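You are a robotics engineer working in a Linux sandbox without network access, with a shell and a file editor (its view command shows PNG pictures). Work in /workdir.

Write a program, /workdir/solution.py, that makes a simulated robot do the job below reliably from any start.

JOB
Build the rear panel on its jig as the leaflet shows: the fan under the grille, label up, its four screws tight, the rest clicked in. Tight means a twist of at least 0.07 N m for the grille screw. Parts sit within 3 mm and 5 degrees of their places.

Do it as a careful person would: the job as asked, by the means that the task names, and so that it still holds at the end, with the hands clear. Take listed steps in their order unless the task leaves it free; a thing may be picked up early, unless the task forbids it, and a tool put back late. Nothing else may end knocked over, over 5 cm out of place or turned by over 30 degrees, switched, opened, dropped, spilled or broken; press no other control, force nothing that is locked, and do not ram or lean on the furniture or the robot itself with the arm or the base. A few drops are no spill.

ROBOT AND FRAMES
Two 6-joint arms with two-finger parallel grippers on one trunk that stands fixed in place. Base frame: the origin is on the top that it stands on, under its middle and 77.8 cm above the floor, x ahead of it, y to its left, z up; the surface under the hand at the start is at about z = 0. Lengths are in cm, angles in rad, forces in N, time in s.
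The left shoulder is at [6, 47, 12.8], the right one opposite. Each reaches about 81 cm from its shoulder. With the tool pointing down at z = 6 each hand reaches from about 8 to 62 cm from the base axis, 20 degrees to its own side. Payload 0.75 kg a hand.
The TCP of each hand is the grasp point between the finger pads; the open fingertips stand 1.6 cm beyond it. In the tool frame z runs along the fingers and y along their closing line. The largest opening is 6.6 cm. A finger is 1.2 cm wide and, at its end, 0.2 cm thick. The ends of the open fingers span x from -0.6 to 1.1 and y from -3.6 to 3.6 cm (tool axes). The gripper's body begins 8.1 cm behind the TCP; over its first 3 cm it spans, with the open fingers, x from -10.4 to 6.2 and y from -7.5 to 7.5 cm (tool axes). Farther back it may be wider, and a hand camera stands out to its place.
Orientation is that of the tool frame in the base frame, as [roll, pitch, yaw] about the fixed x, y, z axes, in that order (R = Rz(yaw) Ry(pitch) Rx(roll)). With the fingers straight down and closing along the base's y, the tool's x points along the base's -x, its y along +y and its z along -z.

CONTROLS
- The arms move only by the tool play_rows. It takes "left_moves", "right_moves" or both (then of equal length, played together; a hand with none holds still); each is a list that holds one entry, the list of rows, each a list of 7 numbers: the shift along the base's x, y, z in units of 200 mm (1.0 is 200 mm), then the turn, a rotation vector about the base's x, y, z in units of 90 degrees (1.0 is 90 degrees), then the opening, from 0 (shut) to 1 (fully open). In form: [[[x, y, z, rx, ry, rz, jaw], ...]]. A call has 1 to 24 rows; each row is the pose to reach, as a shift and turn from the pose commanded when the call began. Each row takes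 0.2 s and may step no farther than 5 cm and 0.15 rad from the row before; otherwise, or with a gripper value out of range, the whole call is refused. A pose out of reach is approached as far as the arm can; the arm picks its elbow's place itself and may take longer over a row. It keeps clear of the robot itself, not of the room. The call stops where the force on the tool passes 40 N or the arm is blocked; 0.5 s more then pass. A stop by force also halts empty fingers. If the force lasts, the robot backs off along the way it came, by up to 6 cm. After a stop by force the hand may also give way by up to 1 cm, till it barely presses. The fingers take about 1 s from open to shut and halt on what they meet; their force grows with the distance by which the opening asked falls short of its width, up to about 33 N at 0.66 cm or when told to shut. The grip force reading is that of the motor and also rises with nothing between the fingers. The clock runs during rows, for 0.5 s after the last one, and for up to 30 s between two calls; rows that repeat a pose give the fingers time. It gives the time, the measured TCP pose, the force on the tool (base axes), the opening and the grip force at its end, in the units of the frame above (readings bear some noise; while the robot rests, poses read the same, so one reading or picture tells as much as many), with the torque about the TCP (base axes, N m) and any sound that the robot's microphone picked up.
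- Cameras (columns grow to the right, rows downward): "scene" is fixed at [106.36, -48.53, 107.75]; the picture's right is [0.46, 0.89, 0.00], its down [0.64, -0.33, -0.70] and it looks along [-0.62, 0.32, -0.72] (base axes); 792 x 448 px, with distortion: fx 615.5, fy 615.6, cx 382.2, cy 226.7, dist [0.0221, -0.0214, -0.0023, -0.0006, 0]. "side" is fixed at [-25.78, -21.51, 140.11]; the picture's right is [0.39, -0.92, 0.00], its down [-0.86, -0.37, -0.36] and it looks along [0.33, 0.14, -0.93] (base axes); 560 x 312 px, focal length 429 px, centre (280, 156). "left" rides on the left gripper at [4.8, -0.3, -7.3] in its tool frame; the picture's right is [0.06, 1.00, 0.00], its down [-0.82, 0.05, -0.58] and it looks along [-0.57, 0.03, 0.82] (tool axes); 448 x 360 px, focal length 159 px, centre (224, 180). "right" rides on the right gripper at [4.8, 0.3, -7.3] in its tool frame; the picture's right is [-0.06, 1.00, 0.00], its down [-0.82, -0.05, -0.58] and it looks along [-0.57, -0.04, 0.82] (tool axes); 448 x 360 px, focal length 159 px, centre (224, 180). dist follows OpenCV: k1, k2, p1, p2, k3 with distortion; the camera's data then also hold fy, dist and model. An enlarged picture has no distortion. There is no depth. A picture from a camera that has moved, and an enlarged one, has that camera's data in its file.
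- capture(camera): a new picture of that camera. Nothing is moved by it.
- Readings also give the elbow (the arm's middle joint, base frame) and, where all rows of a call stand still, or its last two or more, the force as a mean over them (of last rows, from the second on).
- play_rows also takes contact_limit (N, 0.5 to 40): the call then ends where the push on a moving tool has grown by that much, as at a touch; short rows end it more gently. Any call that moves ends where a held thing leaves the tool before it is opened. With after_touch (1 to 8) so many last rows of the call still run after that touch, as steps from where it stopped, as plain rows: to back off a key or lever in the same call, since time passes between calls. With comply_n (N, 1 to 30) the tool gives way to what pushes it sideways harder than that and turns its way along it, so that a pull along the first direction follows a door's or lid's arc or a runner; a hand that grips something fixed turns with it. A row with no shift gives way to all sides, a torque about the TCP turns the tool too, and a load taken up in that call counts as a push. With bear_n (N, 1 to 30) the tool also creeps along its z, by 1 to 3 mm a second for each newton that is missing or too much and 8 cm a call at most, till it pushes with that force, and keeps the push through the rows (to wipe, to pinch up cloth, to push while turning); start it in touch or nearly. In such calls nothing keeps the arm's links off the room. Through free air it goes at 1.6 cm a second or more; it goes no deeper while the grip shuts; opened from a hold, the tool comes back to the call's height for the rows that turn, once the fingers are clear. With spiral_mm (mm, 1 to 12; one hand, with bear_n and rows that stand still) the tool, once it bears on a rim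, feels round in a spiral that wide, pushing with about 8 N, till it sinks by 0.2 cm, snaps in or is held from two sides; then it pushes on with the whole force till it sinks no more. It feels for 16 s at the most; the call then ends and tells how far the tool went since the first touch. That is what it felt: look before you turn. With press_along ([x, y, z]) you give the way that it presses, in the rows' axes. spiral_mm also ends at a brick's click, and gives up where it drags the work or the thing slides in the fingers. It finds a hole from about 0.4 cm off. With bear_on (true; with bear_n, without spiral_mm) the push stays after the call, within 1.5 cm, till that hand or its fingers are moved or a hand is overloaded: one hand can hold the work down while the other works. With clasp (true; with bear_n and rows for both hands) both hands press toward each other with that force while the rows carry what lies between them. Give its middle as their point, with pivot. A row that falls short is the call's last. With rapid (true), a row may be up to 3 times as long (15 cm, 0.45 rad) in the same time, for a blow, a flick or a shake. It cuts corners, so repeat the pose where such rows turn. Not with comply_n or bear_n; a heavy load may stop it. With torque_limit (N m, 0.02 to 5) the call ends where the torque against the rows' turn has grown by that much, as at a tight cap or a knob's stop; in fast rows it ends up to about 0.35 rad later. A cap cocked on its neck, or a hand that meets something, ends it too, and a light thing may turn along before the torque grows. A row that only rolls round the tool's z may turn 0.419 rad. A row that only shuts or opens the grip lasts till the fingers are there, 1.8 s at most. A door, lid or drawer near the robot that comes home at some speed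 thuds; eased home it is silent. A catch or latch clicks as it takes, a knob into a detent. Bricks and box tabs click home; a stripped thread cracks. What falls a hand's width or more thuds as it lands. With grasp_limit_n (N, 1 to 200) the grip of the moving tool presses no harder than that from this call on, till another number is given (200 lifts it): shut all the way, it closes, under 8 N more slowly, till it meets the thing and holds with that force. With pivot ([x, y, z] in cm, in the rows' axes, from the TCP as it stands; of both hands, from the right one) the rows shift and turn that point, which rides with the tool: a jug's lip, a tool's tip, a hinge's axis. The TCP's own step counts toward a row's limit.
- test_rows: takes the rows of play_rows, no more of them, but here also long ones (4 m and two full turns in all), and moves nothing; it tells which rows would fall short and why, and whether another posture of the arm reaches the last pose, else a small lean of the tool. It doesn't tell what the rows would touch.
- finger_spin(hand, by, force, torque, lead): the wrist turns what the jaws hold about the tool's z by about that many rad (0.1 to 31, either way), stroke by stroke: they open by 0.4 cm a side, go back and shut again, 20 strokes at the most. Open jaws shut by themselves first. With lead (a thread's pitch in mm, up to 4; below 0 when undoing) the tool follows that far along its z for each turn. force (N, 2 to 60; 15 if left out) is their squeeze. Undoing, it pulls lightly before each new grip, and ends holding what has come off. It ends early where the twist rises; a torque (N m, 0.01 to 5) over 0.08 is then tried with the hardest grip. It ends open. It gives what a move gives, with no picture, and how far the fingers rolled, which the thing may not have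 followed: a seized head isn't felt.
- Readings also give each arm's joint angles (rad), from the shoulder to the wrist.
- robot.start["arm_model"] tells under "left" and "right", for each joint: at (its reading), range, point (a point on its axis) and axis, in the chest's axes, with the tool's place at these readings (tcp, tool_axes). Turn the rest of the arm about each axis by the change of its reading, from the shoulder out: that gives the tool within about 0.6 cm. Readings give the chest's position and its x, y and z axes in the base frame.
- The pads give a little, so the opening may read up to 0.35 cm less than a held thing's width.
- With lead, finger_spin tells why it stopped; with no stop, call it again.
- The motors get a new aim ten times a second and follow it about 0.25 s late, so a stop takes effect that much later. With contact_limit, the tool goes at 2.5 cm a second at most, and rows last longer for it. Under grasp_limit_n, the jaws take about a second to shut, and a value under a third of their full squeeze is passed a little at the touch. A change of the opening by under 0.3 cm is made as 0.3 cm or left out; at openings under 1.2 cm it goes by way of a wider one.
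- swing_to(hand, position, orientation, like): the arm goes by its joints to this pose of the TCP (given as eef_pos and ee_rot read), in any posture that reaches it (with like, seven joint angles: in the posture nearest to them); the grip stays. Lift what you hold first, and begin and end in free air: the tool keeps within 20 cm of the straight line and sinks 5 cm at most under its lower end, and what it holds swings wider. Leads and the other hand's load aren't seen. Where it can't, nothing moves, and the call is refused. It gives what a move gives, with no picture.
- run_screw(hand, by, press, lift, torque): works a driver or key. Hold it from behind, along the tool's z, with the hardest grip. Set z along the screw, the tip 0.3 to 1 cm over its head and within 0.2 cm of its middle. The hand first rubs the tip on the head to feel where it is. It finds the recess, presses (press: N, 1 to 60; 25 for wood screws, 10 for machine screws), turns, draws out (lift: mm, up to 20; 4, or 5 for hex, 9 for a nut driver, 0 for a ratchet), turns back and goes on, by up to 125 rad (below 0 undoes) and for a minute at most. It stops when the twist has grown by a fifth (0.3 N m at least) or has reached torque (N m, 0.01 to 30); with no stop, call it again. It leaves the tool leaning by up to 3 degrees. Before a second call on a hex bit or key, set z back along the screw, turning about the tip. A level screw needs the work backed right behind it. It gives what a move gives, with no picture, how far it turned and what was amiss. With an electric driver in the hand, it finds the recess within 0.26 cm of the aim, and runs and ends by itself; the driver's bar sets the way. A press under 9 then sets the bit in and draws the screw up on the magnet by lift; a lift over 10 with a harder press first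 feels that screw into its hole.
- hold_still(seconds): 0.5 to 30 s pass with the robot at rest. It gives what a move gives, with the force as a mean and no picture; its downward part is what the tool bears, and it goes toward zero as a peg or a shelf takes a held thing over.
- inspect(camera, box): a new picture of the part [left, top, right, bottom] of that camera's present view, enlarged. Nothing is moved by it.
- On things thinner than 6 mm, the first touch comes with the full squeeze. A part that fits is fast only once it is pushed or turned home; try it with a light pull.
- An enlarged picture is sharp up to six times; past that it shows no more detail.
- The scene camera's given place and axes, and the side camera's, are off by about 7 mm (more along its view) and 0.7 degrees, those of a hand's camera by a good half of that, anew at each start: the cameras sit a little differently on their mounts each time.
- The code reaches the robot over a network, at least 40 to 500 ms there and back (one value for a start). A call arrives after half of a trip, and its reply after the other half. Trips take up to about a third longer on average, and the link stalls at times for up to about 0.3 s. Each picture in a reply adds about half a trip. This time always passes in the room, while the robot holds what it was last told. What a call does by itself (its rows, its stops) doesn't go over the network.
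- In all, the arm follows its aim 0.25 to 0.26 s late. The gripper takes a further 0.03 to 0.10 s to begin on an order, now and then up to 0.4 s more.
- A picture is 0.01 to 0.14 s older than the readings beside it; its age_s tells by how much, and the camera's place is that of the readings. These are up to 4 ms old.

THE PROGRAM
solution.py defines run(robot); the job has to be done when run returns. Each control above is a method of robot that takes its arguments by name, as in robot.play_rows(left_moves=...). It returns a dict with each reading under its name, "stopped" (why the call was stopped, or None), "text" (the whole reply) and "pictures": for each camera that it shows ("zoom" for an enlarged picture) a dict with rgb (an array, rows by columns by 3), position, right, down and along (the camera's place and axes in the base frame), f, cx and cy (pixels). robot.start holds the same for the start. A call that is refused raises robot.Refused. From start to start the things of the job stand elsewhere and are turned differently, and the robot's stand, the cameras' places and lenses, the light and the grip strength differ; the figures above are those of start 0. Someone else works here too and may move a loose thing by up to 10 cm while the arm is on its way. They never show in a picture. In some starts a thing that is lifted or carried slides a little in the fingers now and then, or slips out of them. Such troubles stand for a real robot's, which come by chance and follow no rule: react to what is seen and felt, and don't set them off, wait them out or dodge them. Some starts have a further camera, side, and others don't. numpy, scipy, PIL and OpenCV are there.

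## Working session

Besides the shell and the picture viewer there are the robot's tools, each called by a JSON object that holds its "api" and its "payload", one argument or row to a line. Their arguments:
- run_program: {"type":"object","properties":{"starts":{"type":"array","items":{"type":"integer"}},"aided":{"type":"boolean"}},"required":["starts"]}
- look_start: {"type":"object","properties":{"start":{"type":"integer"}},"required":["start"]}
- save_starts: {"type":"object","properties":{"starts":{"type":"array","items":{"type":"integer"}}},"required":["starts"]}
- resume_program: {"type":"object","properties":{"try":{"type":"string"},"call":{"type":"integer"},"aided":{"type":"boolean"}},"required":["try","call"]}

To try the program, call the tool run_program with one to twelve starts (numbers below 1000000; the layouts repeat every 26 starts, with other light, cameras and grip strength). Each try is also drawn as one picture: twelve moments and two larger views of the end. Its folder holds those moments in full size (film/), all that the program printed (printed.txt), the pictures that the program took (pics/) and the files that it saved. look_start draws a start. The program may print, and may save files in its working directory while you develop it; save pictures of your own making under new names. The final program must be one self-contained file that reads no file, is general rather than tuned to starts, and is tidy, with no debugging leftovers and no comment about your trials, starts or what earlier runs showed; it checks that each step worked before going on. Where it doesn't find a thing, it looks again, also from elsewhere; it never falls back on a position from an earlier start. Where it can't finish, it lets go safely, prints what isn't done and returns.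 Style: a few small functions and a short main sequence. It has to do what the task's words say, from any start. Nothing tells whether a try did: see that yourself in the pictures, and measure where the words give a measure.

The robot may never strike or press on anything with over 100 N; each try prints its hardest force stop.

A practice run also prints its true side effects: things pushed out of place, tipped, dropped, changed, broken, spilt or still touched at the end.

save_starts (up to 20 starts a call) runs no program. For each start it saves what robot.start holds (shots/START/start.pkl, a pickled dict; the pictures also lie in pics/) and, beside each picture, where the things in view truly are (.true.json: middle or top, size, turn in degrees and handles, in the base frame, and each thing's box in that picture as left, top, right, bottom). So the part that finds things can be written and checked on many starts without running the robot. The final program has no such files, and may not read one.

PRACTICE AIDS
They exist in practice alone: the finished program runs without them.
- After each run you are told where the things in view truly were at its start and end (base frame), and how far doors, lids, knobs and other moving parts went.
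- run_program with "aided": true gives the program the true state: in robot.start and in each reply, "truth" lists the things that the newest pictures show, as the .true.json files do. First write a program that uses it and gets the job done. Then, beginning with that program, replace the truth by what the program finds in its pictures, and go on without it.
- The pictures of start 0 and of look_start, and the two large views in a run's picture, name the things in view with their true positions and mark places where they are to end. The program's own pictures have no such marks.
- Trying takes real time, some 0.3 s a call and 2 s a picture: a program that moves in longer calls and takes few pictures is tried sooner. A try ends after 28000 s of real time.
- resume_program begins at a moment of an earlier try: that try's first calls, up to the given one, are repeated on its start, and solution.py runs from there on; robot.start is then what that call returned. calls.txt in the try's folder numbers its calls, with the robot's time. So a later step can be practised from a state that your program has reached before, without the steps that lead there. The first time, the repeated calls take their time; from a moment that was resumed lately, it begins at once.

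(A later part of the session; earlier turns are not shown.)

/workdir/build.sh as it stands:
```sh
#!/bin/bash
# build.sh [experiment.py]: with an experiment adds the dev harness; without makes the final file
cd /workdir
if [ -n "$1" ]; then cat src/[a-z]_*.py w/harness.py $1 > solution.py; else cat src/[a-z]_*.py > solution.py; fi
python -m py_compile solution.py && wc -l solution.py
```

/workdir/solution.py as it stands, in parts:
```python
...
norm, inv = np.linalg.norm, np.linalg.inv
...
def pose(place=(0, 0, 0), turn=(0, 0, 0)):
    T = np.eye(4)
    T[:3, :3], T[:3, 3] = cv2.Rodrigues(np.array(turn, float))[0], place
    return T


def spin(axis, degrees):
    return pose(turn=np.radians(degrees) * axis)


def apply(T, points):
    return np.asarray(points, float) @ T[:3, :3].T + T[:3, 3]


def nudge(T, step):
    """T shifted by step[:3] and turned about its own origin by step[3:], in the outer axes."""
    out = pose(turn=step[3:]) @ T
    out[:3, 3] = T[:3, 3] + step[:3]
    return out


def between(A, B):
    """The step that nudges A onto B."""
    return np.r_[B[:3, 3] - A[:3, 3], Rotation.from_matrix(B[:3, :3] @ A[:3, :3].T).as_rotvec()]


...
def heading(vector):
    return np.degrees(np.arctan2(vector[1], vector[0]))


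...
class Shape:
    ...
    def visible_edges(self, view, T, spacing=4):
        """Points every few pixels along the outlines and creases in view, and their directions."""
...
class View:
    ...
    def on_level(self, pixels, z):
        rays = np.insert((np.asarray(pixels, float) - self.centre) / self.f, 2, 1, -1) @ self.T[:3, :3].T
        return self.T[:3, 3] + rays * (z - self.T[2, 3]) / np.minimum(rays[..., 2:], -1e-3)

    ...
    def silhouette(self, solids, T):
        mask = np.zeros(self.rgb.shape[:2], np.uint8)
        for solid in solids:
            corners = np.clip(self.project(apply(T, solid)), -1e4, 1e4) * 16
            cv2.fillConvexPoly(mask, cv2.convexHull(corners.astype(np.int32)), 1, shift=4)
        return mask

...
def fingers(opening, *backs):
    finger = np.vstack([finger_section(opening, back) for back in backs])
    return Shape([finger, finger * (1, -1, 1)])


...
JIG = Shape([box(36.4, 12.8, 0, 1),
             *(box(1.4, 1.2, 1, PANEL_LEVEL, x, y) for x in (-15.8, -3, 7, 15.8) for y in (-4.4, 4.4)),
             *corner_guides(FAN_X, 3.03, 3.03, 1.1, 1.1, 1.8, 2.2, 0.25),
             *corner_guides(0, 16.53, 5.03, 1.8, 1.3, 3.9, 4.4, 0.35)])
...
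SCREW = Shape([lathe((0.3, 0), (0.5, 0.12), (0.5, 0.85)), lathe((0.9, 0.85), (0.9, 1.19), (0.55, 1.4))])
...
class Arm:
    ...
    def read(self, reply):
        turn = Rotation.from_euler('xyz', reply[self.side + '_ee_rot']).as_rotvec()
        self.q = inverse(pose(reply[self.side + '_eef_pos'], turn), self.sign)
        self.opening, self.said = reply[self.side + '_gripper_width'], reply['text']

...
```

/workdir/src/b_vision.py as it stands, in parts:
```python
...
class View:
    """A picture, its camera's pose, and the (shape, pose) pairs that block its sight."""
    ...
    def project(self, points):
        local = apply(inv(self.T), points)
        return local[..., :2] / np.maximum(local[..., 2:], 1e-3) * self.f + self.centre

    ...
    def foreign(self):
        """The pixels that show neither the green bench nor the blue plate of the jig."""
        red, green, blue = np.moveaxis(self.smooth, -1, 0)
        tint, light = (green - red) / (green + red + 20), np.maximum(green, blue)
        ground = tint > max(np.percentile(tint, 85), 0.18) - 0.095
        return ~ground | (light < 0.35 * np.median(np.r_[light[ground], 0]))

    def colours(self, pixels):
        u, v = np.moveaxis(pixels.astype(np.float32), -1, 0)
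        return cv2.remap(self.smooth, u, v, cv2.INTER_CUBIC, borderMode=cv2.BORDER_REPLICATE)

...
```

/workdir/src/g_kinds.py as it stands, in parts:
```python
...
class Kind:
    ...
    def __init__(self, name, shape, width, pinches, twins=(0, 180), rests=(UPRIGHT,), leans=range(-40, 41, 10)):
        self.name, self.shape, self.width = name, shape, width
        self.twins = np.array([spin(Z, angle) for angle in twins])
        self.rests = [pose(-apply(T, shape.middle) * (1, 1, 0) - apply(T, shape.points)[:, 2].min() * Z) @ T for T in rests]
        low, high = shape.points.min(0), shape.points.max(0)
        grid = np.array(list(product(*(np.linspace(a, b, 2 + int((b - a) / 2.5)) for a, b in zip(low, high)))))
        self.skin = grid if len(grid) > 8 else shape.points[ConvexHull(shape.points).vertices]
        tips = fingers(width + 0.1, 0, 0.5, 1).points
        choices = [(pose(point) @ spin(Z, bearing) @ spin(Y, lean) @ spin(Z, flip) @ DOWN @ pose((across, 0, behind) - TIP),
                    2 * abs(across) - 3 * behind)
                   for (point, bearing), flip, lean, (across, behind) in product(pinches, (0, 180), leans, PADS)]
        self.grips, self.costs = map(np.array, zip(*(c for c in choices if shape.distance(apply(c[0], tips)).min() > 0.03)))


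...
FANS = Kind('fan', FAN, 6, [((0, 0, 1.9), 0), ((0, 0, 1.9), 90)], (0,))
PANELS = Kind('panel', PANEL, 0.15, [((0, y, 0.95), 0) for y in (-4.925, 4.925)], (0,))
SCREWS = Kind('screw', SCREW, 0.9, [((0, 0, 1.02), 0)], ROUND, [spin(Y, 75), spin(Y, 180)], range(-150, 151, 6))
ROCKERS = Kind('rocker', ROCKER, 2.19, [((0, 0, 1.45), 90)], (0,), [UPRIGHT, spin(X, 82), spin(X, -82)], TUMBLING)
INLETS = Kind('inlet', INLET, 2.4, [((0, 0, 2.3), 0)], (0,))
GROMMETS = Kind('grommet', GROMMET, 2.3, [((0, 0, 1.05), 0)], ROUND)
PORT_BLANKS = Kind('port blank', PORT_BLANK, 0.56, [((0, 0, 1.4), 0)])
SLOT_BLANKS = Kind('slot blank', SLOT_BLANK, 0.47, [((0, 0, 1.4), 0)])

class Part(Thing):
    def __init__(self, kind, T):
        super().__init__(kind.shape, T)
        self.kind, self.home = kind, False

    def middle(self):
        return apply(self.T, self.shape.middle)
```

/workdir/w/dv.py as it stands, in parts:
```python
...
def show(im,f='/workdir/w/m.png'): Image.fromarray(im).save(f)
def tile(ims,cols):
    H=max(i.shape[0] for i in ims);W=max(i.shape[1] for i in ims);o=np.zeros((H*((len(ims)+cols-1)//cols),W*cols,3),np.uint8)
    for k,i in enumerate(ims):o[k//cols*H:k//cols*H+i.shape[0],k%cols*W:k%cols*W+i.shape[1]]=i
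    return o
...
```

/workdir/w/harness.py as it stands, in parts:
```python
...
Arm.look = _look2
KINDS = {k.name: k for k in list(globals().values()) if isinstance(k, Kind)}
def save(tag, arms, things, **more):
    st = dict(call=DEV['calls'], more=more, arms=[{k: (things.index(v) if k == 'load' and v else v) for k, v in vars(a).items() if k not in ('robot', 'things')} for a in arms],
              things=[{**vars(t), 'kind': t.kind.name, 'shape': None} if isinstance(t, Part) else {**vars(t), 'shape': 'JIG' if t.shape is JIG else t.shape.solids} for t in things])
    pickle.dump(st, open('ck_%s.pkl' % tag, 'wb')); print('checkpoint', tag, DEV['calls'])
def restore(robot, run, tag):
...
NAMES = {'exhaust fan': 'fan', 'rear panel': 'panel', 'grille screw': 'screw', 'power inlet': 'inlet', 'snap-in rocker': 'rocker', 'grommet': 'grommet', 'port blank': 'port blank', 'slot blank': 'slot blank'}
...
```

```bash
cd /workdir/w; tail -3 ../runs/020_start4/dev.txt | cut -c1-150; python - <<'E'
from dv import *
Z=[]
for k in (1,8,17,23):
    Z+=[v for v in pickle.load(open(f'../runs/020_start{k}/views.pkl','rb')) if v['tag']=='zoom']
print(len(Z))
Z.sort(key=lambda v:v['about']['name'])
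ims=[]
for n in ('exh','gri','gro','pow','sna'):
    for v in [v for v in Z if v['about']['name'].startswith(n)][:(8 if n!='gri' else 16)]:
        view=View(v,v['T']);im=v['rgb'].copy();m=view.foreign().astype(np.uint8)
        im[cv2.morphologyEx(m,cv2.MORPH_GRADIENT,np.array([[1,1],[1,0]],np.uint8))>0]=(255,0,0) if n!='exh' else im[0,0]
        c=view.project(np.array(v['about']['centre'])).astype(int);h={'exh':180,'gri':60}.get(n,90);c=np.clip(c,h,(448-h,360-h))
        ims.append(cv2.resize(im[c[1]-h:c[1]+h,c[0]-h:c[0]+h][::-1,::-1],(180,180),interpolation=cv2.INTER_AREA))
show(tile(ims,8))
E
```

```text
[2] play_rows right {'right_moves': 7} t 3.2 [28.24, -1.25, 29.08] F [2.0, 4.7, -1.2] w 6.6 0.1  right hand out of reach, approached as far as the arm
[3] play_rows left {'left_moves': 6} t 5.2 [27.91, 47.19, 28.49] F [0.9, -0.6, 2.6] w 6.6 0.2  
[4] swing_to left {'hand': 'left', 'position': [27.94, 47.1, 27.92], 'orientation': [3.14, -0.01, 3.14]} t 6.2 [27.9, 47.08, 28.08] F [0.2, 0.0, 4.6] 
112
```

View /workdir/w/m.png

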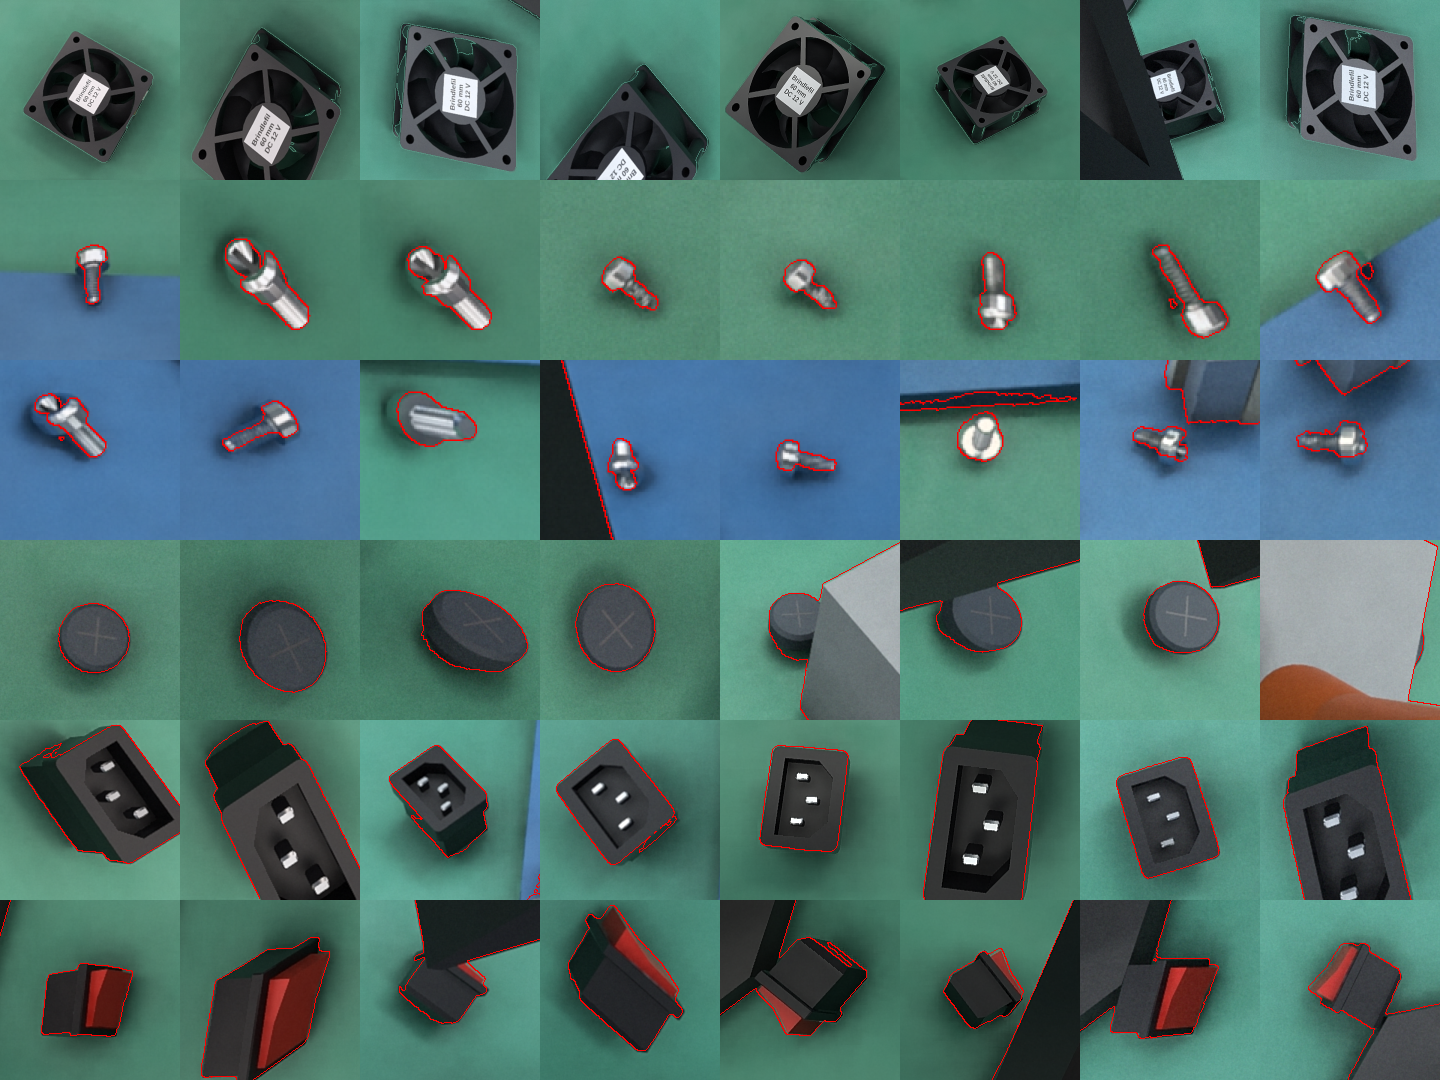

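```bash
cd /workdir && cat > src/h_find.py <<'E'


# ---------------------------------------------------------------- finding the parts

ON_BENCH = (0.2, 0.2, 0.08, 0.01, 0.01, 0.07)        # how far a guess at a lying part may be off


def centre(mask):
    moments = cv2.moments(mask, True)
    return np.array([moments['m10'], moments['m01']]) / max(moments['m00'], 1)


def overlap(view, patch, free, kind, T):
    """How well the part's silhouette covers the patch, once it is shifted on its level onto it."""
    height = apply(T, kind.shape.middle)[2]
    for _ in range(3):
        drawn = view.silhouette(kind.core, T) & free
        shift = np.diff(view.on_level([centre(drawn), centre(patch)], height), axis=0)[0]
        T = pose(shift * drawn.any()) @ T
    return cv2.countNonZero(drawn & patch) / max(cv2.countNonZero(drawn | patch), 1), T


def identify(view, patch, free, kinds, ground):
    """The kind and pose that explain a patch best, and how sure that is."""
    spot, guesses = pose((*view.on_level(centre(patch), ground + 0.8)[:2], ground)), []
    for kind in kinds:
        for rest in kind.rests:
            if 0.4 < (view.silhouette(kind.core, spot @ rest) & free).sum() / patch.sum() < 2.5:
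                guesses += [(*overlap(view, patch, free, kind, spot @ spin(Z, yaw) @ rest), kind) for yaw in range(0, 360, 10)]
    guesses.sort(key=lambda guess: -guess[0])
    results, tried = [(0, None, None)], []
    for cover, T, kind in guesses:
        if cover > max(guesses[0][0] - 0.15, 0.5) and len(tried) < 10 and all(k is not kind or norm(between(T, t)[3:]) > 0.6 for k, t in tried):
            tried.append((kind, T))
            if kind is SCREWS:
                cover, T = max((overlap(view, patch, free, kind, nudge(T, np.r_[[0] * 5, a])) for a in np.linspace(-0.1, 0.1, 7)), key=lambda m: m[0])
                results.append((cover, kind, T, cover, 0))
            else:
                fit = seek(view, kind.shape, T, ON_BENCH)
                cover = overlap(view, patch, free, kind, fit.T)[0]
                results.append(((cover + fit.share) / 2, kind, fit.T, cover, fit.share))
    return sorted(results, key=lambda result: -result[0])
E
mv src/h_handle.py src/j_handle.py
python - <<'E'
s=open('/workdir/src/g_kinds.py').read()
s=s.replace("self.name, self.shape, self.width = name, shape, width","self.name, self.shape, self.width = name, shape, width\n        self.core = [solid * (0.82, 0.82, 1) for solid in shape.solids] if shape is SCREW else shape.solids")
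s=s.replace("\n\nclass Part(","\nKINDS = FANS, PANELS, SCREWS, ROCKERS, INLETS, GROMMETS, PORT_BLANKS, SLOT_BLANKS\n\n\nclass Part(").replace("0)])\n\nKINDS","0)])\nKINDS")
open('/workdir/src/g_kinds.py','w').write(s)
s=open('/workdir/w/harness.py').read().replace("KINDS = {k.name: k for k in list(globals().values()) if isinstance(k, Kind)}","BY_NAME = {k.name: k for k in KINDS}").replace("KINDS[","BY_NAME[")
open('/workdir/w/harness.py','w').write(s)
E
./build.sh exp/e6.py; cat > w/sv.py <<'E'
import os,json,glob,sys;os.chdir('/tmp')
exec(open('/workdir/solution.py').read())
seek=_seek;np.set_printoptions(precision=2,suppress=True,linewidth=200)
def show(im,f='/workdir/w/m.png'): Image.fromarray(im).save(f)
def tile(ims,cols):
    H=max(i.shape[0] for i in ims);W=max(i.shape[1] for i in ims);o=np.zeros((H*((len(ims)+cols-1)//cols),W*cols,3),np.uint8)
    for k,i in enumerate(ims):o[k//cols*H:k//cols*H+i.shape[0],k%cols*W:k%cols*W+i.shape[1]]=i
    return o
def overlay(v,items,k=1,px=3,gamma=.75,crop=None):
    im=cv2.resize((255*(v.rgb/255.)**gamma).astype(np.uint8),None,fx=k,fy=k,interpolation=cv2.INTER_CUBIC);U=[]
    for (sh,T),col in zip(items,[(255,0,0),(255,255,0),(0,0,255),(255,0,255)]*9):
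        P,_=sh.visible_edges(v,T,px);uv=((v.project(apply(T,P))+0.5)*k).astype(int);im[uv[:,1],uv[:,0]]=col;U.append(uv)
    if crop and len(U[0]):
        c=np.clip((U[0].min(0)+U[0].max(0))//2-crop//2,0,np.array(im.shape[1::-1])-crop);im=im[c[1]:c[1]+crop,c[0]:c[0]+crop]
    return np.ascontiguousarray(im[::-1,::-1])
def views(run): return pickle.load(open(glob.glob(f'/workdir/runs/{run}*/views.pkl')[0],'rb'))
def mk(v): return View(v,v['T'],[(fingers(v['w'],0,5.9,9),v['tool'])])
E
cat > w/t7.py <<'E'
exec(open('/workdir/w/sv.py').read())
R=[]
for k in (1,8,17,23):
    arms,things,jig=restore(None,'020',f'cal') if 0 else (None,None,None)
    J=[t for t in pickle.load(open(f'/workdir/runs/020_start{k}/ck_cal.pkl','rb'))['things'] if isinstance(t['shape'],str)][0]['T']
    for v in views(f'020_start{k}/'):
        if v['tag']!='zoom':continue
        t=v['about'];view=mk(v);t0=time.time()
        known=view.silhouette(view.blockers[0][0].solids,v['tool'])|view.silhouette(JIG.solids[1:],J)
        free=1-cv2.dilate(known,np.ones((7,7)));m=cv2.morphologyEx(view.foreign().astype(np.uint8)&free,cv2.MORPH_OPEN,np.ones((5,5)))
        n,lab,st,cen=cv2.connectedComponentsWithStats(m);c=view.project(np.array(t['centre']))
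        if n<2:continue
        i=1+np.argmin(norm(cen[1:]-c,axis=1)+1000*(st[1:,4]<100));patch=(lab==i).astype(np.uint8)
        res=identify(view,patch,free,KINDS,1. if t['foot_top_z'][0]>.5 else 0.)
        R.append((k,t,res and [(r[0],r[1] and r[1].name,*r[2:]) for r in res],v));b=res[0]
        if b[1] is None:print(k,t['name'],'none');continue
        dy=(heading(b[2][:3,0])-t['yaw']+180)%360-180;other=next((r for r in res if r[1] is not b[1]))
        if b[1].name!=NAMES[t['name']] or b[0]<.75 or b[1] in(ROCKERS,INLETS):print(k,t['name'][:12],'->',b[1].name,'%.2f %.2f'%b[3:],(apply(b[2],b[1].shape.middle)-t['centre']).round(1),'dyaw %.0f'%dy,'z',b[2][2,1].round(1),'2nd %.2f'%(b[0]-res[1][0]),other[1] and (other[1].name,round(other[0],2)),'%.1fs'%(time.time()-t0))
pickle.dump(R,open('/workdir/w/id.pkl','wb'))
E
python w/t7.py
```

```text
1024 solution.pyTraceback (most recent call last):
  File "/workdir/w/t7.py", line 6, in <module>
    for v in views(f'020_start{k}/'):
             ~~~~~^^^^^^^^^^^^^^^^^^
  File "<string>", line 16, in views
IndexError: list index out of range
```

```bash
cd /workdir && sed -i "s#runs/{run}\*/views.pkl')\[0\]#runs/{run}/views.pkl' if 'start' in run else f'/workdir/runs/{run}_*/views.pkl')[0]#" w/sv.py && sed -i "s#020_start{k}/')#020_start{k}')#" w/t7.py && python w/t7.py
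```

```text
1 snap-in rock -> rocker 0.94 0.80 [-0.4 -0.  -0. ] dyaw -1 z 1.0 2nd 0.11 ('grommet', np.float32(0.64)) 0.8s
1 snap-in rock -> rocker 0.96 0.74 [-0.4 -0.1 -0. ] dyaw -0 z 1.0 2nd 0.10 ('grommet', np.float32(0.57)) 0.9s
1 power inlet -> inlet 0.93 0.82 [-0.5  0.  -0. ] dyaw 0 z -0.0 2nd 0.05 None 0.5s
1 power inlet -> inlet 0.98 0.84 [-0.4  0.1 -0. ] dyaw -0 z 0.0 2nd 0.03 None 0.5s
8 power inlet -> inlet 0.92 0.81 [ 0.1  0.3 -0.1] dyaw 0 z 0.0 2nd 0.04 None 0.5s
8 snap-in rock -> rocker 0.86 0.67 [ 0.2  0.2 -0. ] dyaw 0 z 1.0 2nd 0.19 ('grommet', np.float32(0.58)) 0.7s
8 grille screw -> screw 0.64 0.00 [ 0.4  0.  -0. ] dyaw -174 z 0.0 2nd 0.64 None 0.1s
8 power inlet -> inlet 0.92 0.75 [ 0.1  0.2 -0.1] dyaw 0 z -0.0 2nd 0.04 None 0.5s
8 snap-in rock -> rocker 0.96 0.81 [ 0.2  0.1 -0. ] dyaw 0 z 1.0 2nd 0.12 ('grommet', np.float32(0.56)) 0.8s
8 grille screw -> screw 0.66 0.00 [ 0.5  0.  -0.3] dyaw -9 z 0.0 2nd 0.04 None 0.2s
8 grommet -> panel 0.89 0.06 [ -5.8 -13.    0.1] dyaw -69 z 0.0 2nd 0.02 None 1.4s
8 grommet -> panel 0.90 0.07 [-2.4 -2.7  0.1] dyaw -6 z 0.0 2nd 0.01 None 0.8s
17 grille screw -> screw 0.72 0.00 [ 0.3 -0.1 -0. ] dyaw -179 z 0.0 2nd 0.72 None 0.1s
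17 grille screw -> screw 0.72 0.00 [ 0.2 -0.1 -0. ] dyaw -176 z 0.0 2nd 0.72 None 0.1s
17 power inlet -> inlet 0.95 0.71 [ 0.1 -0.  -0. ] dyaw 1 z -0.0 2nd 0.04 None 0.5s
17 snap-in rock -> fan 0.79 0.10 [1.  4.  0.4] dyaw -31 z 0.0 2nd 0.00 ('panel', np.float32(0.43)) 1.4s
17 power inlet -> inlet 0.96 0.78 [ 0.1 -0.1 -0. ] dyaw 1 z 0.0 2nd 0.04 None 0.6s
17 snap-in rock -> rocker 0.95 0.84 [ 0.1 -0.1 -0. ] dyaw 0 z 1.0 2nd 0.06 ('grommet', np.float32(0.64)) 0.9s
17 grille screw -> screw 0.74 0.00 [ 0.3  0.  -0. ] dyaw -131 z 0.0 2nd 0.74 None 0.1s
23 power inlet -> inlet 0.98 0.96 [-0.4  0.1 -0.1] dyaw -0 z 0.0 2nd 0.06 None 0.6s
23 snap-in rock -> fan 0.77 0.11 [0.8 4.1 0.5] dyaw -70 z -0.0 2nd 0.01 ('panel', np.float32(0.42)) 1.4s
23 power inlet -> inlet 0.97 0.80 [-0.4  0.  -0.1] dyaw -0 z -0.0 2nd 0.04 None 0.6s
23 grille screw -> screw 0.74 0.00 [-0.6 -0.1 -0. ] dyaw -178 z 0.0 2nd 0.74 None 0.2s
23 snap-in rock -> fan 0.81 0.13 [0.8 3.3 0.4] dyaw -74 z -0.0 2nd 0.00 ('port blank', np.float32(0.46)) 1.5s
23 grille screw -> screw 0.72 0.00 [-0.5 -0.  -0. ] dyaw 177 z 0.0 2nd 0.72 None 0.1s
```

```bash
cd /workdir && cat > w/t8.py <<'E'
exec(open('/workdir/w/sv.py').read())
R=pickle.load(open('/workdir/w/id.pkl','rb'));A=[];B=[]
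g=np.moveaxis(np.mgrid[1:-1:200j,-1:1:200j][::-1],0,-1)
for k,t,res,v in R:
    view=mk(v)
    if res[0][1]=='fan' and res[0][0]>.7:
        T=res[0][2];T=T@spin(Z,90*round((t['yaw']-heading(T[:3,0]))/90));im=view.colours(view.project(apply(T,np.insert(g,2,2.52,-1))));A.append(im)
    if res[0][1]=='inlet':
        B.append(view.colours(view.project(apply(res[0][2],np.insert(g*1.6,2,2.3,-1)))))
print(len(A),len(B))
show(tile([np.clip(a,0,255).astype(np.uint8) for a in A[:6]+[np.mean(A,0)]+B[:6]+[np.mean(B,0)]],7))
m=np.mean(A,0).mean(2);m=m/np.percentile(m,90)
print((m[25:175].reshape(30,5,200)[:,:,40:160].mean((1,2))*100).round().astype(int))
for r in ((55,75),(90,110),(125,145)):print((m[r[0]:r[1]].reshape(20,20,10).mean((0,2))*100).round().astype(int))
E
python w/t8.py
```

```text
8 8
[ 99  99  98  98  95  87  74  72  74  82  97  99  95  86  75  76  78  90  99  99  86  81  85  83  79  92 100  99  99  99]
[43 95 79 73 73 76 78 76 77 77 74 76 76 71 75 77 78 89 94 51]
[ 43  95 100 100  81  68  71  73  93  81  75  76  78  79  79  92  99  99  95  50]
[ 42  95 100  81  82  74  75  86  96  93  75  88  74  97  83  81  91  99  95  51]
```

View /workdir/w/m.png

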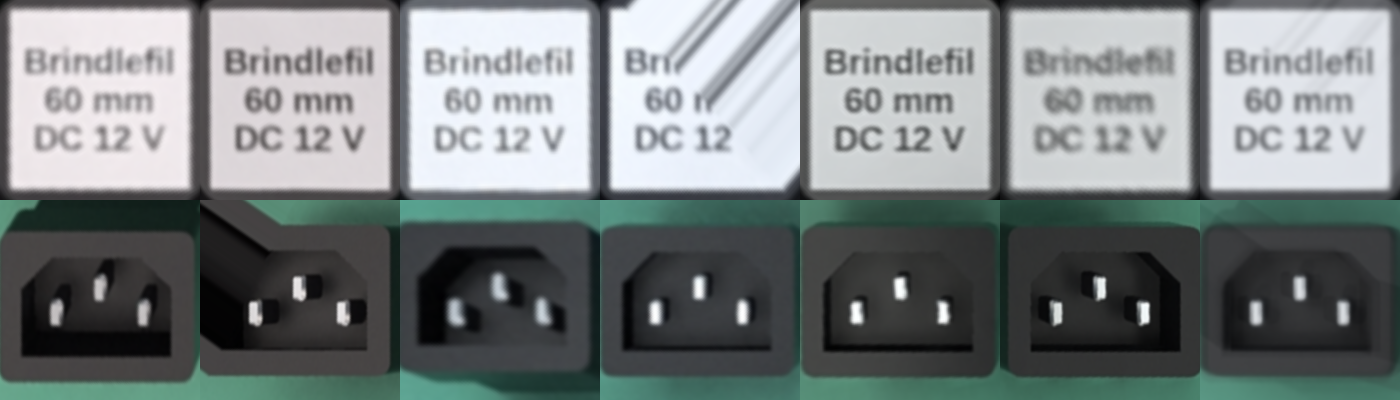

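```bash
cd /workdir; ls; ls src exp w runs; wc -l src/*
```

```text
__pycache__
build.sh
exp
pics
runs
shots
solution.py
src
start0
w
exp:
e1.py
e2.py
e3.py
e4.py
e5.py
e6.py

runs:
003_start1
004_start1
005_start1
006_start1
007_start1
008_start5
009_start5
010_start5
011_start5
012_start0
013_start0
014_start0
015_start0
016_start0
017_start0
018_start0
019_start0
020_start1
020_start17
020_start23
020_start4
020_start5
020_start8

src:
a_geom.py
b_vision.py
c_models.py
d_arm.py
e_calib.py
f_room.py
g_kinds.py
h_find.py
j_handle.py

w:
__pycache__
ba1.py
ba2.py
cal1.pkl
cal1.py
cal5.pkl
dbg.py
dv.py
fing.py
fing2.py
fing3.py
fit0.py
fr1.py
fr2.py
harness.py
id.pkl
kin1.pkl
kin1.py
layouts.pkl
lib0.py
lib1.py
m.png
m2.png
models0.py
mont.py
par1.pkl
par2.pkl
parts1.py
sum.py
sum.txt
sv.py
t1.py
t2.py
t3.py
t4.py
t5.py
t6.py
t7.py
t8.py
v1.py
v2.py
vis0.py
  101 src/a_geom.py
  204 src/b_vision.py
   57 src/c_models.py
  219 src/d_arm.py
  116 src/e_calib.py
   26 src/f_room.py
   49 src/g_kinds.py
   42 src/h_find.py
  115 src/j_handle.py
  929 total
```

```bash
cd /workdir; cat src/a_geom.py src/b_vision.py
```

```text
"""Builds the rear panel on its jig with two arms and their hand cameras.

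Lengths are in cm, angles in rad unless a name says degrees, poses are 4 x 4 matrices.
"""
from itertools import product

import cv2
import numpy as np
from scipy.optimize import least_squares
from scipy.spatial import ConvexHull
from scipy.spatial.transform import Rotation

# ---------------------------------------------------------------- geometry

X, Y, Z = np.eye(3)
DOWN = np.diag([-1.0, 1.0, -1.0, 1.0])
norm, inv = np.linalg.norm, np.linalg.inv


class Trouble(Exception):
    """A step did not work out."""


def pose(place=(0, 0, 0), turn=(0, 0, 0)):
    T = np.eye(4)
    T[:3, :3], T[:3, 3] = cv2.Rodrigues(np.array(turn, float))[0], place
    return T


def spin(axis, degrees):
    return pose(turn=np.radians(degrees) * axis)


def apply(T, points):
    return np.asarray(points, float) @ T[:3, :3].T + T[:3, 3]


def nudge(T, step):
    """T shifted by step[:3] and turned about its own origin by step[3:], in the outer axes."""
    out = pose(turn=step[3:]) @ T
    out[:3, 3] = T[:3, 3] + step[:3]
    return out


def between(A, B):
    """The step that nudges A onto B."""
    return np.r_[B[:3, 3] - A[:3, 3], Rotation.from_matrix(B[:3, :3] @ A[:3, :3].T).as_rotvec()]


def raised(T, height):
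    return pose(height * Z) @ T


def heading(vector):
    return np.degrees(np.arctan2(vector[1], vector[0]))


def turns(axis, angles):
    """Rotation matrices about the y (1) or z (2) axis."""
    R = np.zeros(np.shape(angles) + (3, 3))
    i, j = (axis + 1) % 3, (axis + 2) % 3
    R[..., axis, axis] = 1
    R[..., i, i] = R[..., j, j] = np.cos(angles)
    R[..., j, i] = np.sin(angles)
    R[..., i, j] = -np.sin(angles)
    return R


# ---------------------------------------------------------------- kinematics

UPPER_ARM, FOREARM, HAND = np.array([6.0, 0, 30]), 30.0, 20.0
JOINT_LOW = np.array([-3.0, -1.75, 0.45, -3.0, 0.25, -3.0])
JOINT_HIGH = np.array([3.0, 1.19, 3.05, 3.0, 2.16, 3.0])


def shoulder(sign):
    return np.array([6.0, -47 * sign, 12.8])


def forward(q, sign):
    """Tool poses, elbows and wrists for joint angles (..., 6); sign is 1 right, -1 left."""
    upper = turns(2, sign * q[..., 0]) @ turns(1, q[..., 1])
    fore = upper @ turns(1, q[..., 2])
    T = np.zeros(q.shape[:-1] + (4, 4))
    T[..., :3, :3] = fore @ turns(2, sign * q[..., 3]) @ turns(1, q[..., 4]) @ turns(2, sign * q[..., 5])
    elbow = shoulder(sign) + upper @ UPPER_ARM
    wrist = elbow + FOREARM * fore[..., 2]
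    T[..., :3, 3], T[..., 3, 3] = wrist + HAND * T[..., :3, 2], 1
    return T, elbow, wrist


def inverse(T, sign):
    """Elbow-up joint angles for tool poses (..., 4, 4)."""
    x, y, z = np.moveaxis(T[..., :3, 3] - HAND * T[..., :3, 2] - shoulder(sign), -1, 0)
    upper, crook = norm(UPPER_ARM), np.arctan2(UPPER_ARM[0], UPPER_ARM[2])
    bend = np.arccos(np.clip((x * x + y * y + z * z - upper ** 2 - FOREARM ** 2) / (2 * upper * FOREARM), -1, 1))
    pan = np.arctan2(y, x)
    lift = np.arctan2(np.hypot(x, y), z) - np.arctan2(FOREARM * np.sin(bend), upper + FOREARM * np.cos(bend))
    W = np.swapaxes(turns(2, pan) @ turns(1, lift + bend), -1, -2) @ T[..., :3, :3]
    return np.stack([sign * pan, lift - crook, bend + crook, sign * np.arctan2(W[..., 1, 2], W[..., 0, 2]),
                     np.arccos(np.clip(W[..., 2, 2], -1, 1)), sign * np.arctan2(W[..., 2, 1], -W[..., 2, 0])], -1)


# ---------------------------------------------------------------- shapes and pictures

def rect(length, width, z, x=0, y=0):
    return np.array([[x + a * length / 2, y + b * width / 2, z] for a, b in ((-1, -1), (1, -1), (1, 1), (-1, 1))])


def ring(diameter, z, x=0, y=0, corners=20):
    a = np.arange(corners) * 2 * np.pi / corners + 0.01
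    return np.c_[x + diameter / 2 * np.cos(a), y + diameter / 2 * np.sin(a), np.full(corners, z)]


def box(length, width, low, high, x=0, y=0):
    return np.vstack([rect(length, width, low, x, y), rect(length, width, high, x, y)])


def rounded(length, width, radius, low, high):
    return np.vstack([box(length - 2 * radius * (1 - np.cos(a)), width - 2 * radius * (1 - np.sin(a)), low, high)
                      for a in np.radians([0, 30, 60, 90])])


def plug(length, width, low, high, chamfer):
    return np.vstack([rect(length - 2 * chamfer, width - 2 * chamfer, low), box(length, width, low + chamfer, high)])


def lathe(*rings):
    return np.vstack([ring(diameter, z) for diameter, z in rings])


class Shape:
    """Convex solids, marks (anticlockwise outlines on upward faces), and sheets with holes.

    A sheet is a box with the outlines of the holes through it; it hides nothing.
    """

    def __init__(self, solids, marks=(), sheet=None, holes=()):
        self.solids = list(solids) + ([] if sheet is None else [sheet])
        self.points, self.opaque = np.vstack(self.solids), len(solids)
        self.faces, edges = [], []
        for solid in self.solids:
            hull = ConvexHull(solid)
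            self.faces.append(np.unique(hull.equations.round(5), axis=0))
            for (i, corner), j in np.ndenumerate(hull.neighbors):
                a, b = hull.equations[[i, j], :3]
                if j > i and a @ b < 0.9999:
                    edges.append((*solid[np.delete(hull.simplices[i], corner)], a, b, a @ b < 0.8))
        rims = [(mark, Z, True) for mark in marks] + [(hole, Z, False) for hole in holes]
        rims += [(hole * (1, 1, 0), -Z, False) for hole in holes]
        for rim, face, sharp in rims:
            for a, b in zip(rim, np.roll(rim, -1, 0)):
                edges.append((a, b, face, np.cross(Z, b - a), sharp))
        self.starts, self.ends, *self.sides, self.sharp = map(np.array, zip(*edges))
        self.middle = (self.points.min(0) + self.points.max(0)) / 2
        self.radius = norm(self.points - self.middle, axis=1).max()

    def distance(self, points):
        return np.min([(points @ faces[:, :3].T + faces[:, 3]).max(-1) for faces in self.faces], 0)

    def hides(self, eye, points, margin=-0.01):
        hidden = np.zeros(len(points), bool)
        for faces in self.faces[:self.opaque]:
            a, b = points @ faces[:, :3].T + faces[:, 3] - margin, faces[:, :3] @ eye + faces[:, 3] - margin
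            cut = a / (a - b + 1e-12)
            enter, leave = np.where((a > 0) & (b <= 0), cut, 0), np.where((a <= 0) & (b > 0), cut, 1)
            hidden |= (enter.max(1) < leave.min(1)) & ~((a > 0) & (b > 0)).any(1)
        return hidden

    def visible_edges(self, view, T, spacing=4):
        """Points every few pixels along the outlines and creases in view, and their directions."""
        eye = apply(inv(T), view.T[:3, 3])
        start, run = self.starts, self.ends - self.starts
        sight = eye - start - run / 2
        facing = ((np.array(self.sides) * sight).sum(-1) > 0).sum(0)
        count = norm(np.cross(run, sight), axis=1) / (sight ** 2).sum(1) * view.f / spacing
        count = np.minimum(count, 600) * ((facing == 1) | (facing == 2) & self.sharp)
        ends = np.r_[0, np.cumsum(count)]
        marks = np.arange(0.5, ends[-1])
        edge = np.searchsorted(ends, marks) - 1
        points = start[edge] + run[edge] * ((marks - ends[edge]) / count[edge])[:, None]
        keep = np.flatnonzero(view.sees(apply(T, points)))
        keep = keep[~self.hides(eye, points[keep])]
        return points[keep], run[edge[keep]]


class View:
    """A picture, its camera's pose, and the (shape, pose) pairs that block its sight."""

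    def __init__(self, picture, T, blockers=()):
        self.rgb, self.f, self.T, self.blockers = picture['rgb'], picture['f'], T, list(blockers)
        self.centre = np.array([picture['cx'], picture['cy']]) - 0.5
        self.smooth, self.edges = cv2.GaussianBlur(self.rgb.astype(np.float32), (0, 0), 0.8), None

    def project(self, points):
        local = apply(inv(self.T), points)
        return local[..., :2] / np.maximum(local[..., 2:], 1e-3) * self.f + self.centre

    def on_level(self, pixels, z):
        rays = np.insert((np.asarray(pixels, float) - self.centre) / self.f, 2, 1, -1) @ self.T[:3, :3].T
        return self.T[:3, 3] + rays * (z - self.T[2, 3]) / np.minimum(rays[..., 2:], -1e-3)

    def sees(self, points):
        pixels = self.project(points)
        seen = (pixels > 3).all(1) & (pixels < np.array(self.rgb.shape[1::-1]) - 4).all(1)
        for shape, T in self.blockers:
            seen[seen] = ~shape.hides(apply(inv(T), self.T[:3, 3]), apply(inv(T), points[seen]), 0.07)
        return seen

    def silhouette(self, solids, T):
        mask = np.zeros(self.rgb.shape[:2], np.uint8)
        for solid in solids:
            corners = np.clip(self.project(apply(T, solid)), -1e4, 1e4) * 16
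            cv2.fillConvexPoly(mask, cv2.convexHull(corners.astype(np.int32)), 1, shift=4)
        return mask

    def foreign(self):
        """The pixels that show neither the green bench nor the blue plate of the jig."""
        red, green, blue = np.moveaxis(self.smooth, -1, 0)
        tint, light = (green - red) / (green + red + 20), np.maximum(green, blue)
        ground = tint > max(np.percentile(tint, 85), 0.18) - 0.095
        return ~ground | (light < 0.35 * np.median(np.r_[light[ground], 0]))

    def colours(self, pixels):
        u, v = np.moveaxis(pixels.astype(np.float32), -1, 0)
        return cv2.remap(self.smooth, u, v, cv2.INTER_CUBIC, borderMode=cv2.BORDER_REPLICATE)

    def edginess(self, pixels, along):
        """How clearly an edge runs near each pixel in the direction given for it, from 0 to 1."""
        if self.edges is None:
            down, right = np.gradient(self.smooth, axis=(0, 1))
            slopes = [norm(down * np.cos(a) - right * np.sin(a), axis=2) for a in np.arange(8) * np.pi / 8]
            clear = np.clip((2 * np.array(slopes) - np.roll(slopes, 4, 0) - 3) / 10, 0, 1)
            self.edges = np.array([cv2.GaussianBlur(cv2.dilate(e, np.ones((3, 3))), (0, 0), 2) for e in clear])
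        u, v = np.moveaxis(np.clip(pixels, 0, np.array(self.rgb.shape[1::-1]) - 1).round().astype(int), -1, 0)
        return self.edges[(np.arctan2(along[:, 1], along[:, 0]) * 8 / np.pi).round().astype(int) % 8, v, u]

    def find_edges(self, points, directions, reach):
        """Looks across each model edge for the picture's edge: its pixel, normal and weight."""
        pixels = self.project(points)
        along = self.project(points + 1e-3 * directions) - pixels
        along /= norm(along, axis=1)[:, None] + 1e-12
        across = along[:, ::-1] * (1, -1)
        steps = np.arange(-reach - 1.5, reach + 1.6, 0.5)
        lines = pixels[:, None] + steps[:, None] * across[:, None]
        profile = sum(self.colours(lines + side * along[:, None]) for side in (-1.3, 0, 1.3)) / 3
        slope = norm(profile[:, 2:] - profile[:, :-2], axis=2)
        left, mid, right, steps = slope[:, :-2], slope[:, 1:-1], slope[:, 2:], steps[2:-2]
        merit = ((mid > left) & (mid >= right)) * np.sqrt(mid) * np.exp(-0.7 * (steps / reach) ** 2)
        best = np.arange(len(points)), merit.argmax(1)
        weight = np.clip((mid[best] - 3) / 10, 0, 1) * (merit[best] > 0)
        peak = 0.25 * (left - right)[best] / np.minimum((left - 2 * mid + right)[best], -1e-6)
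        return pixels + (steps[best[1]] + np.clip(peak, -0.5, 0.5))[:, None] * across, across, weight

    def slopes(self, points, across, origin):
        """How far the points move across their edges, in pixels, for a nudge about origin."""
        local = apply(inv(self.T), points)
        pull = np.c_[across, -(across * local[:, :2]).sum(1) / local[:, 2]] * self.f / local[:, 2:]
        pull = pull @ self.T[:3, :3].T
        return np.c_[pull, np.cross(points - origin, pull)]


class Fit:
    """The pose of a shape, refined till its edges lie on those in the view.

    spread is how far the guess may be off, as a nudge of the frame axes. share is the part of the
    shape's edges that was found, and weight the information that the view holds on the pose.
    """

    def __init__(self, view, shape, guess, spread, reaches, axes=None, start=None):
        prior = inv(nudges(guess, spread, axes))
        prior, self.share, self.weight = prior.T @ prior, 0.0, np.zeros((6, 6))
        self.T = guess if start is None else start
        for reach in reaches:
            points, directions = shape.visible_edges(view, self.T)
            if not len(points):
                break
            pixels, across, found = view.find_edges(apply(self.T, points), directions @ self.T[:3, :3].T, reach)
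            for _ in range(3):
                miss = ((pixels - view.project(apply(self.T, points))) * across).sum(1)
                slopes = view.slopes(apply(self.T, points), across, self.T[:3, 3])
                weighted = slopes.T * found / (1 + (3 * miss / reach) ** 2) / 4
                self.weight, self.share = weighted @ slopes, np.mean(found * (abs(miss) < 1.5))
                pull = weighted @ miss - prior @ between(guess, self.T)
                self.T = nudge(self.T, np.linalg.solve(self.weight + prior, pull))


def nudges(T, spread, axes):
    """As columns, the nudges of T that come of nudging the frame axes by each part of the spread."""
    axes = pose(T[:3, 3]) if axes is None else axes
    R = axes[:3, :3]
    return np.block([[R, np.cross(R.T, T[:3, 3] - axes[:3, 3]).T], [0 * R, R]]) * spread


def seek(view, shape, guess, spread, axes=None):
    """The best fit from the likeliest of many poses scattered round the guess."""
    points, directions = shape.visible_edges(view, guess, 7)
    steps = np.random.default_rng(0).normal(size=(1500, 6)) @ nudges(guess, spread, axes).T
    if len(points):
        points, directions = apply(guess, points), directions @ guess[:3, :3].T
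        moved = points + steps[:, None, :3] + np.cross(steps[:, None, 3:], points - guess[:3, 3])
        along = view.project(points + 1e-3 * directions) - view.project(points)
        steps = steps[np.argsort(-view.edginess(view.project(moved), along).mean(1))]
    starts = [guess] + [nudge(guess, step) for step in steps[:4]]
    return max((Fit(view, shape, guess, spread, (7, 5, 3, 3), axes, start) for start in starts), key=lambda fit: fit.share)
```

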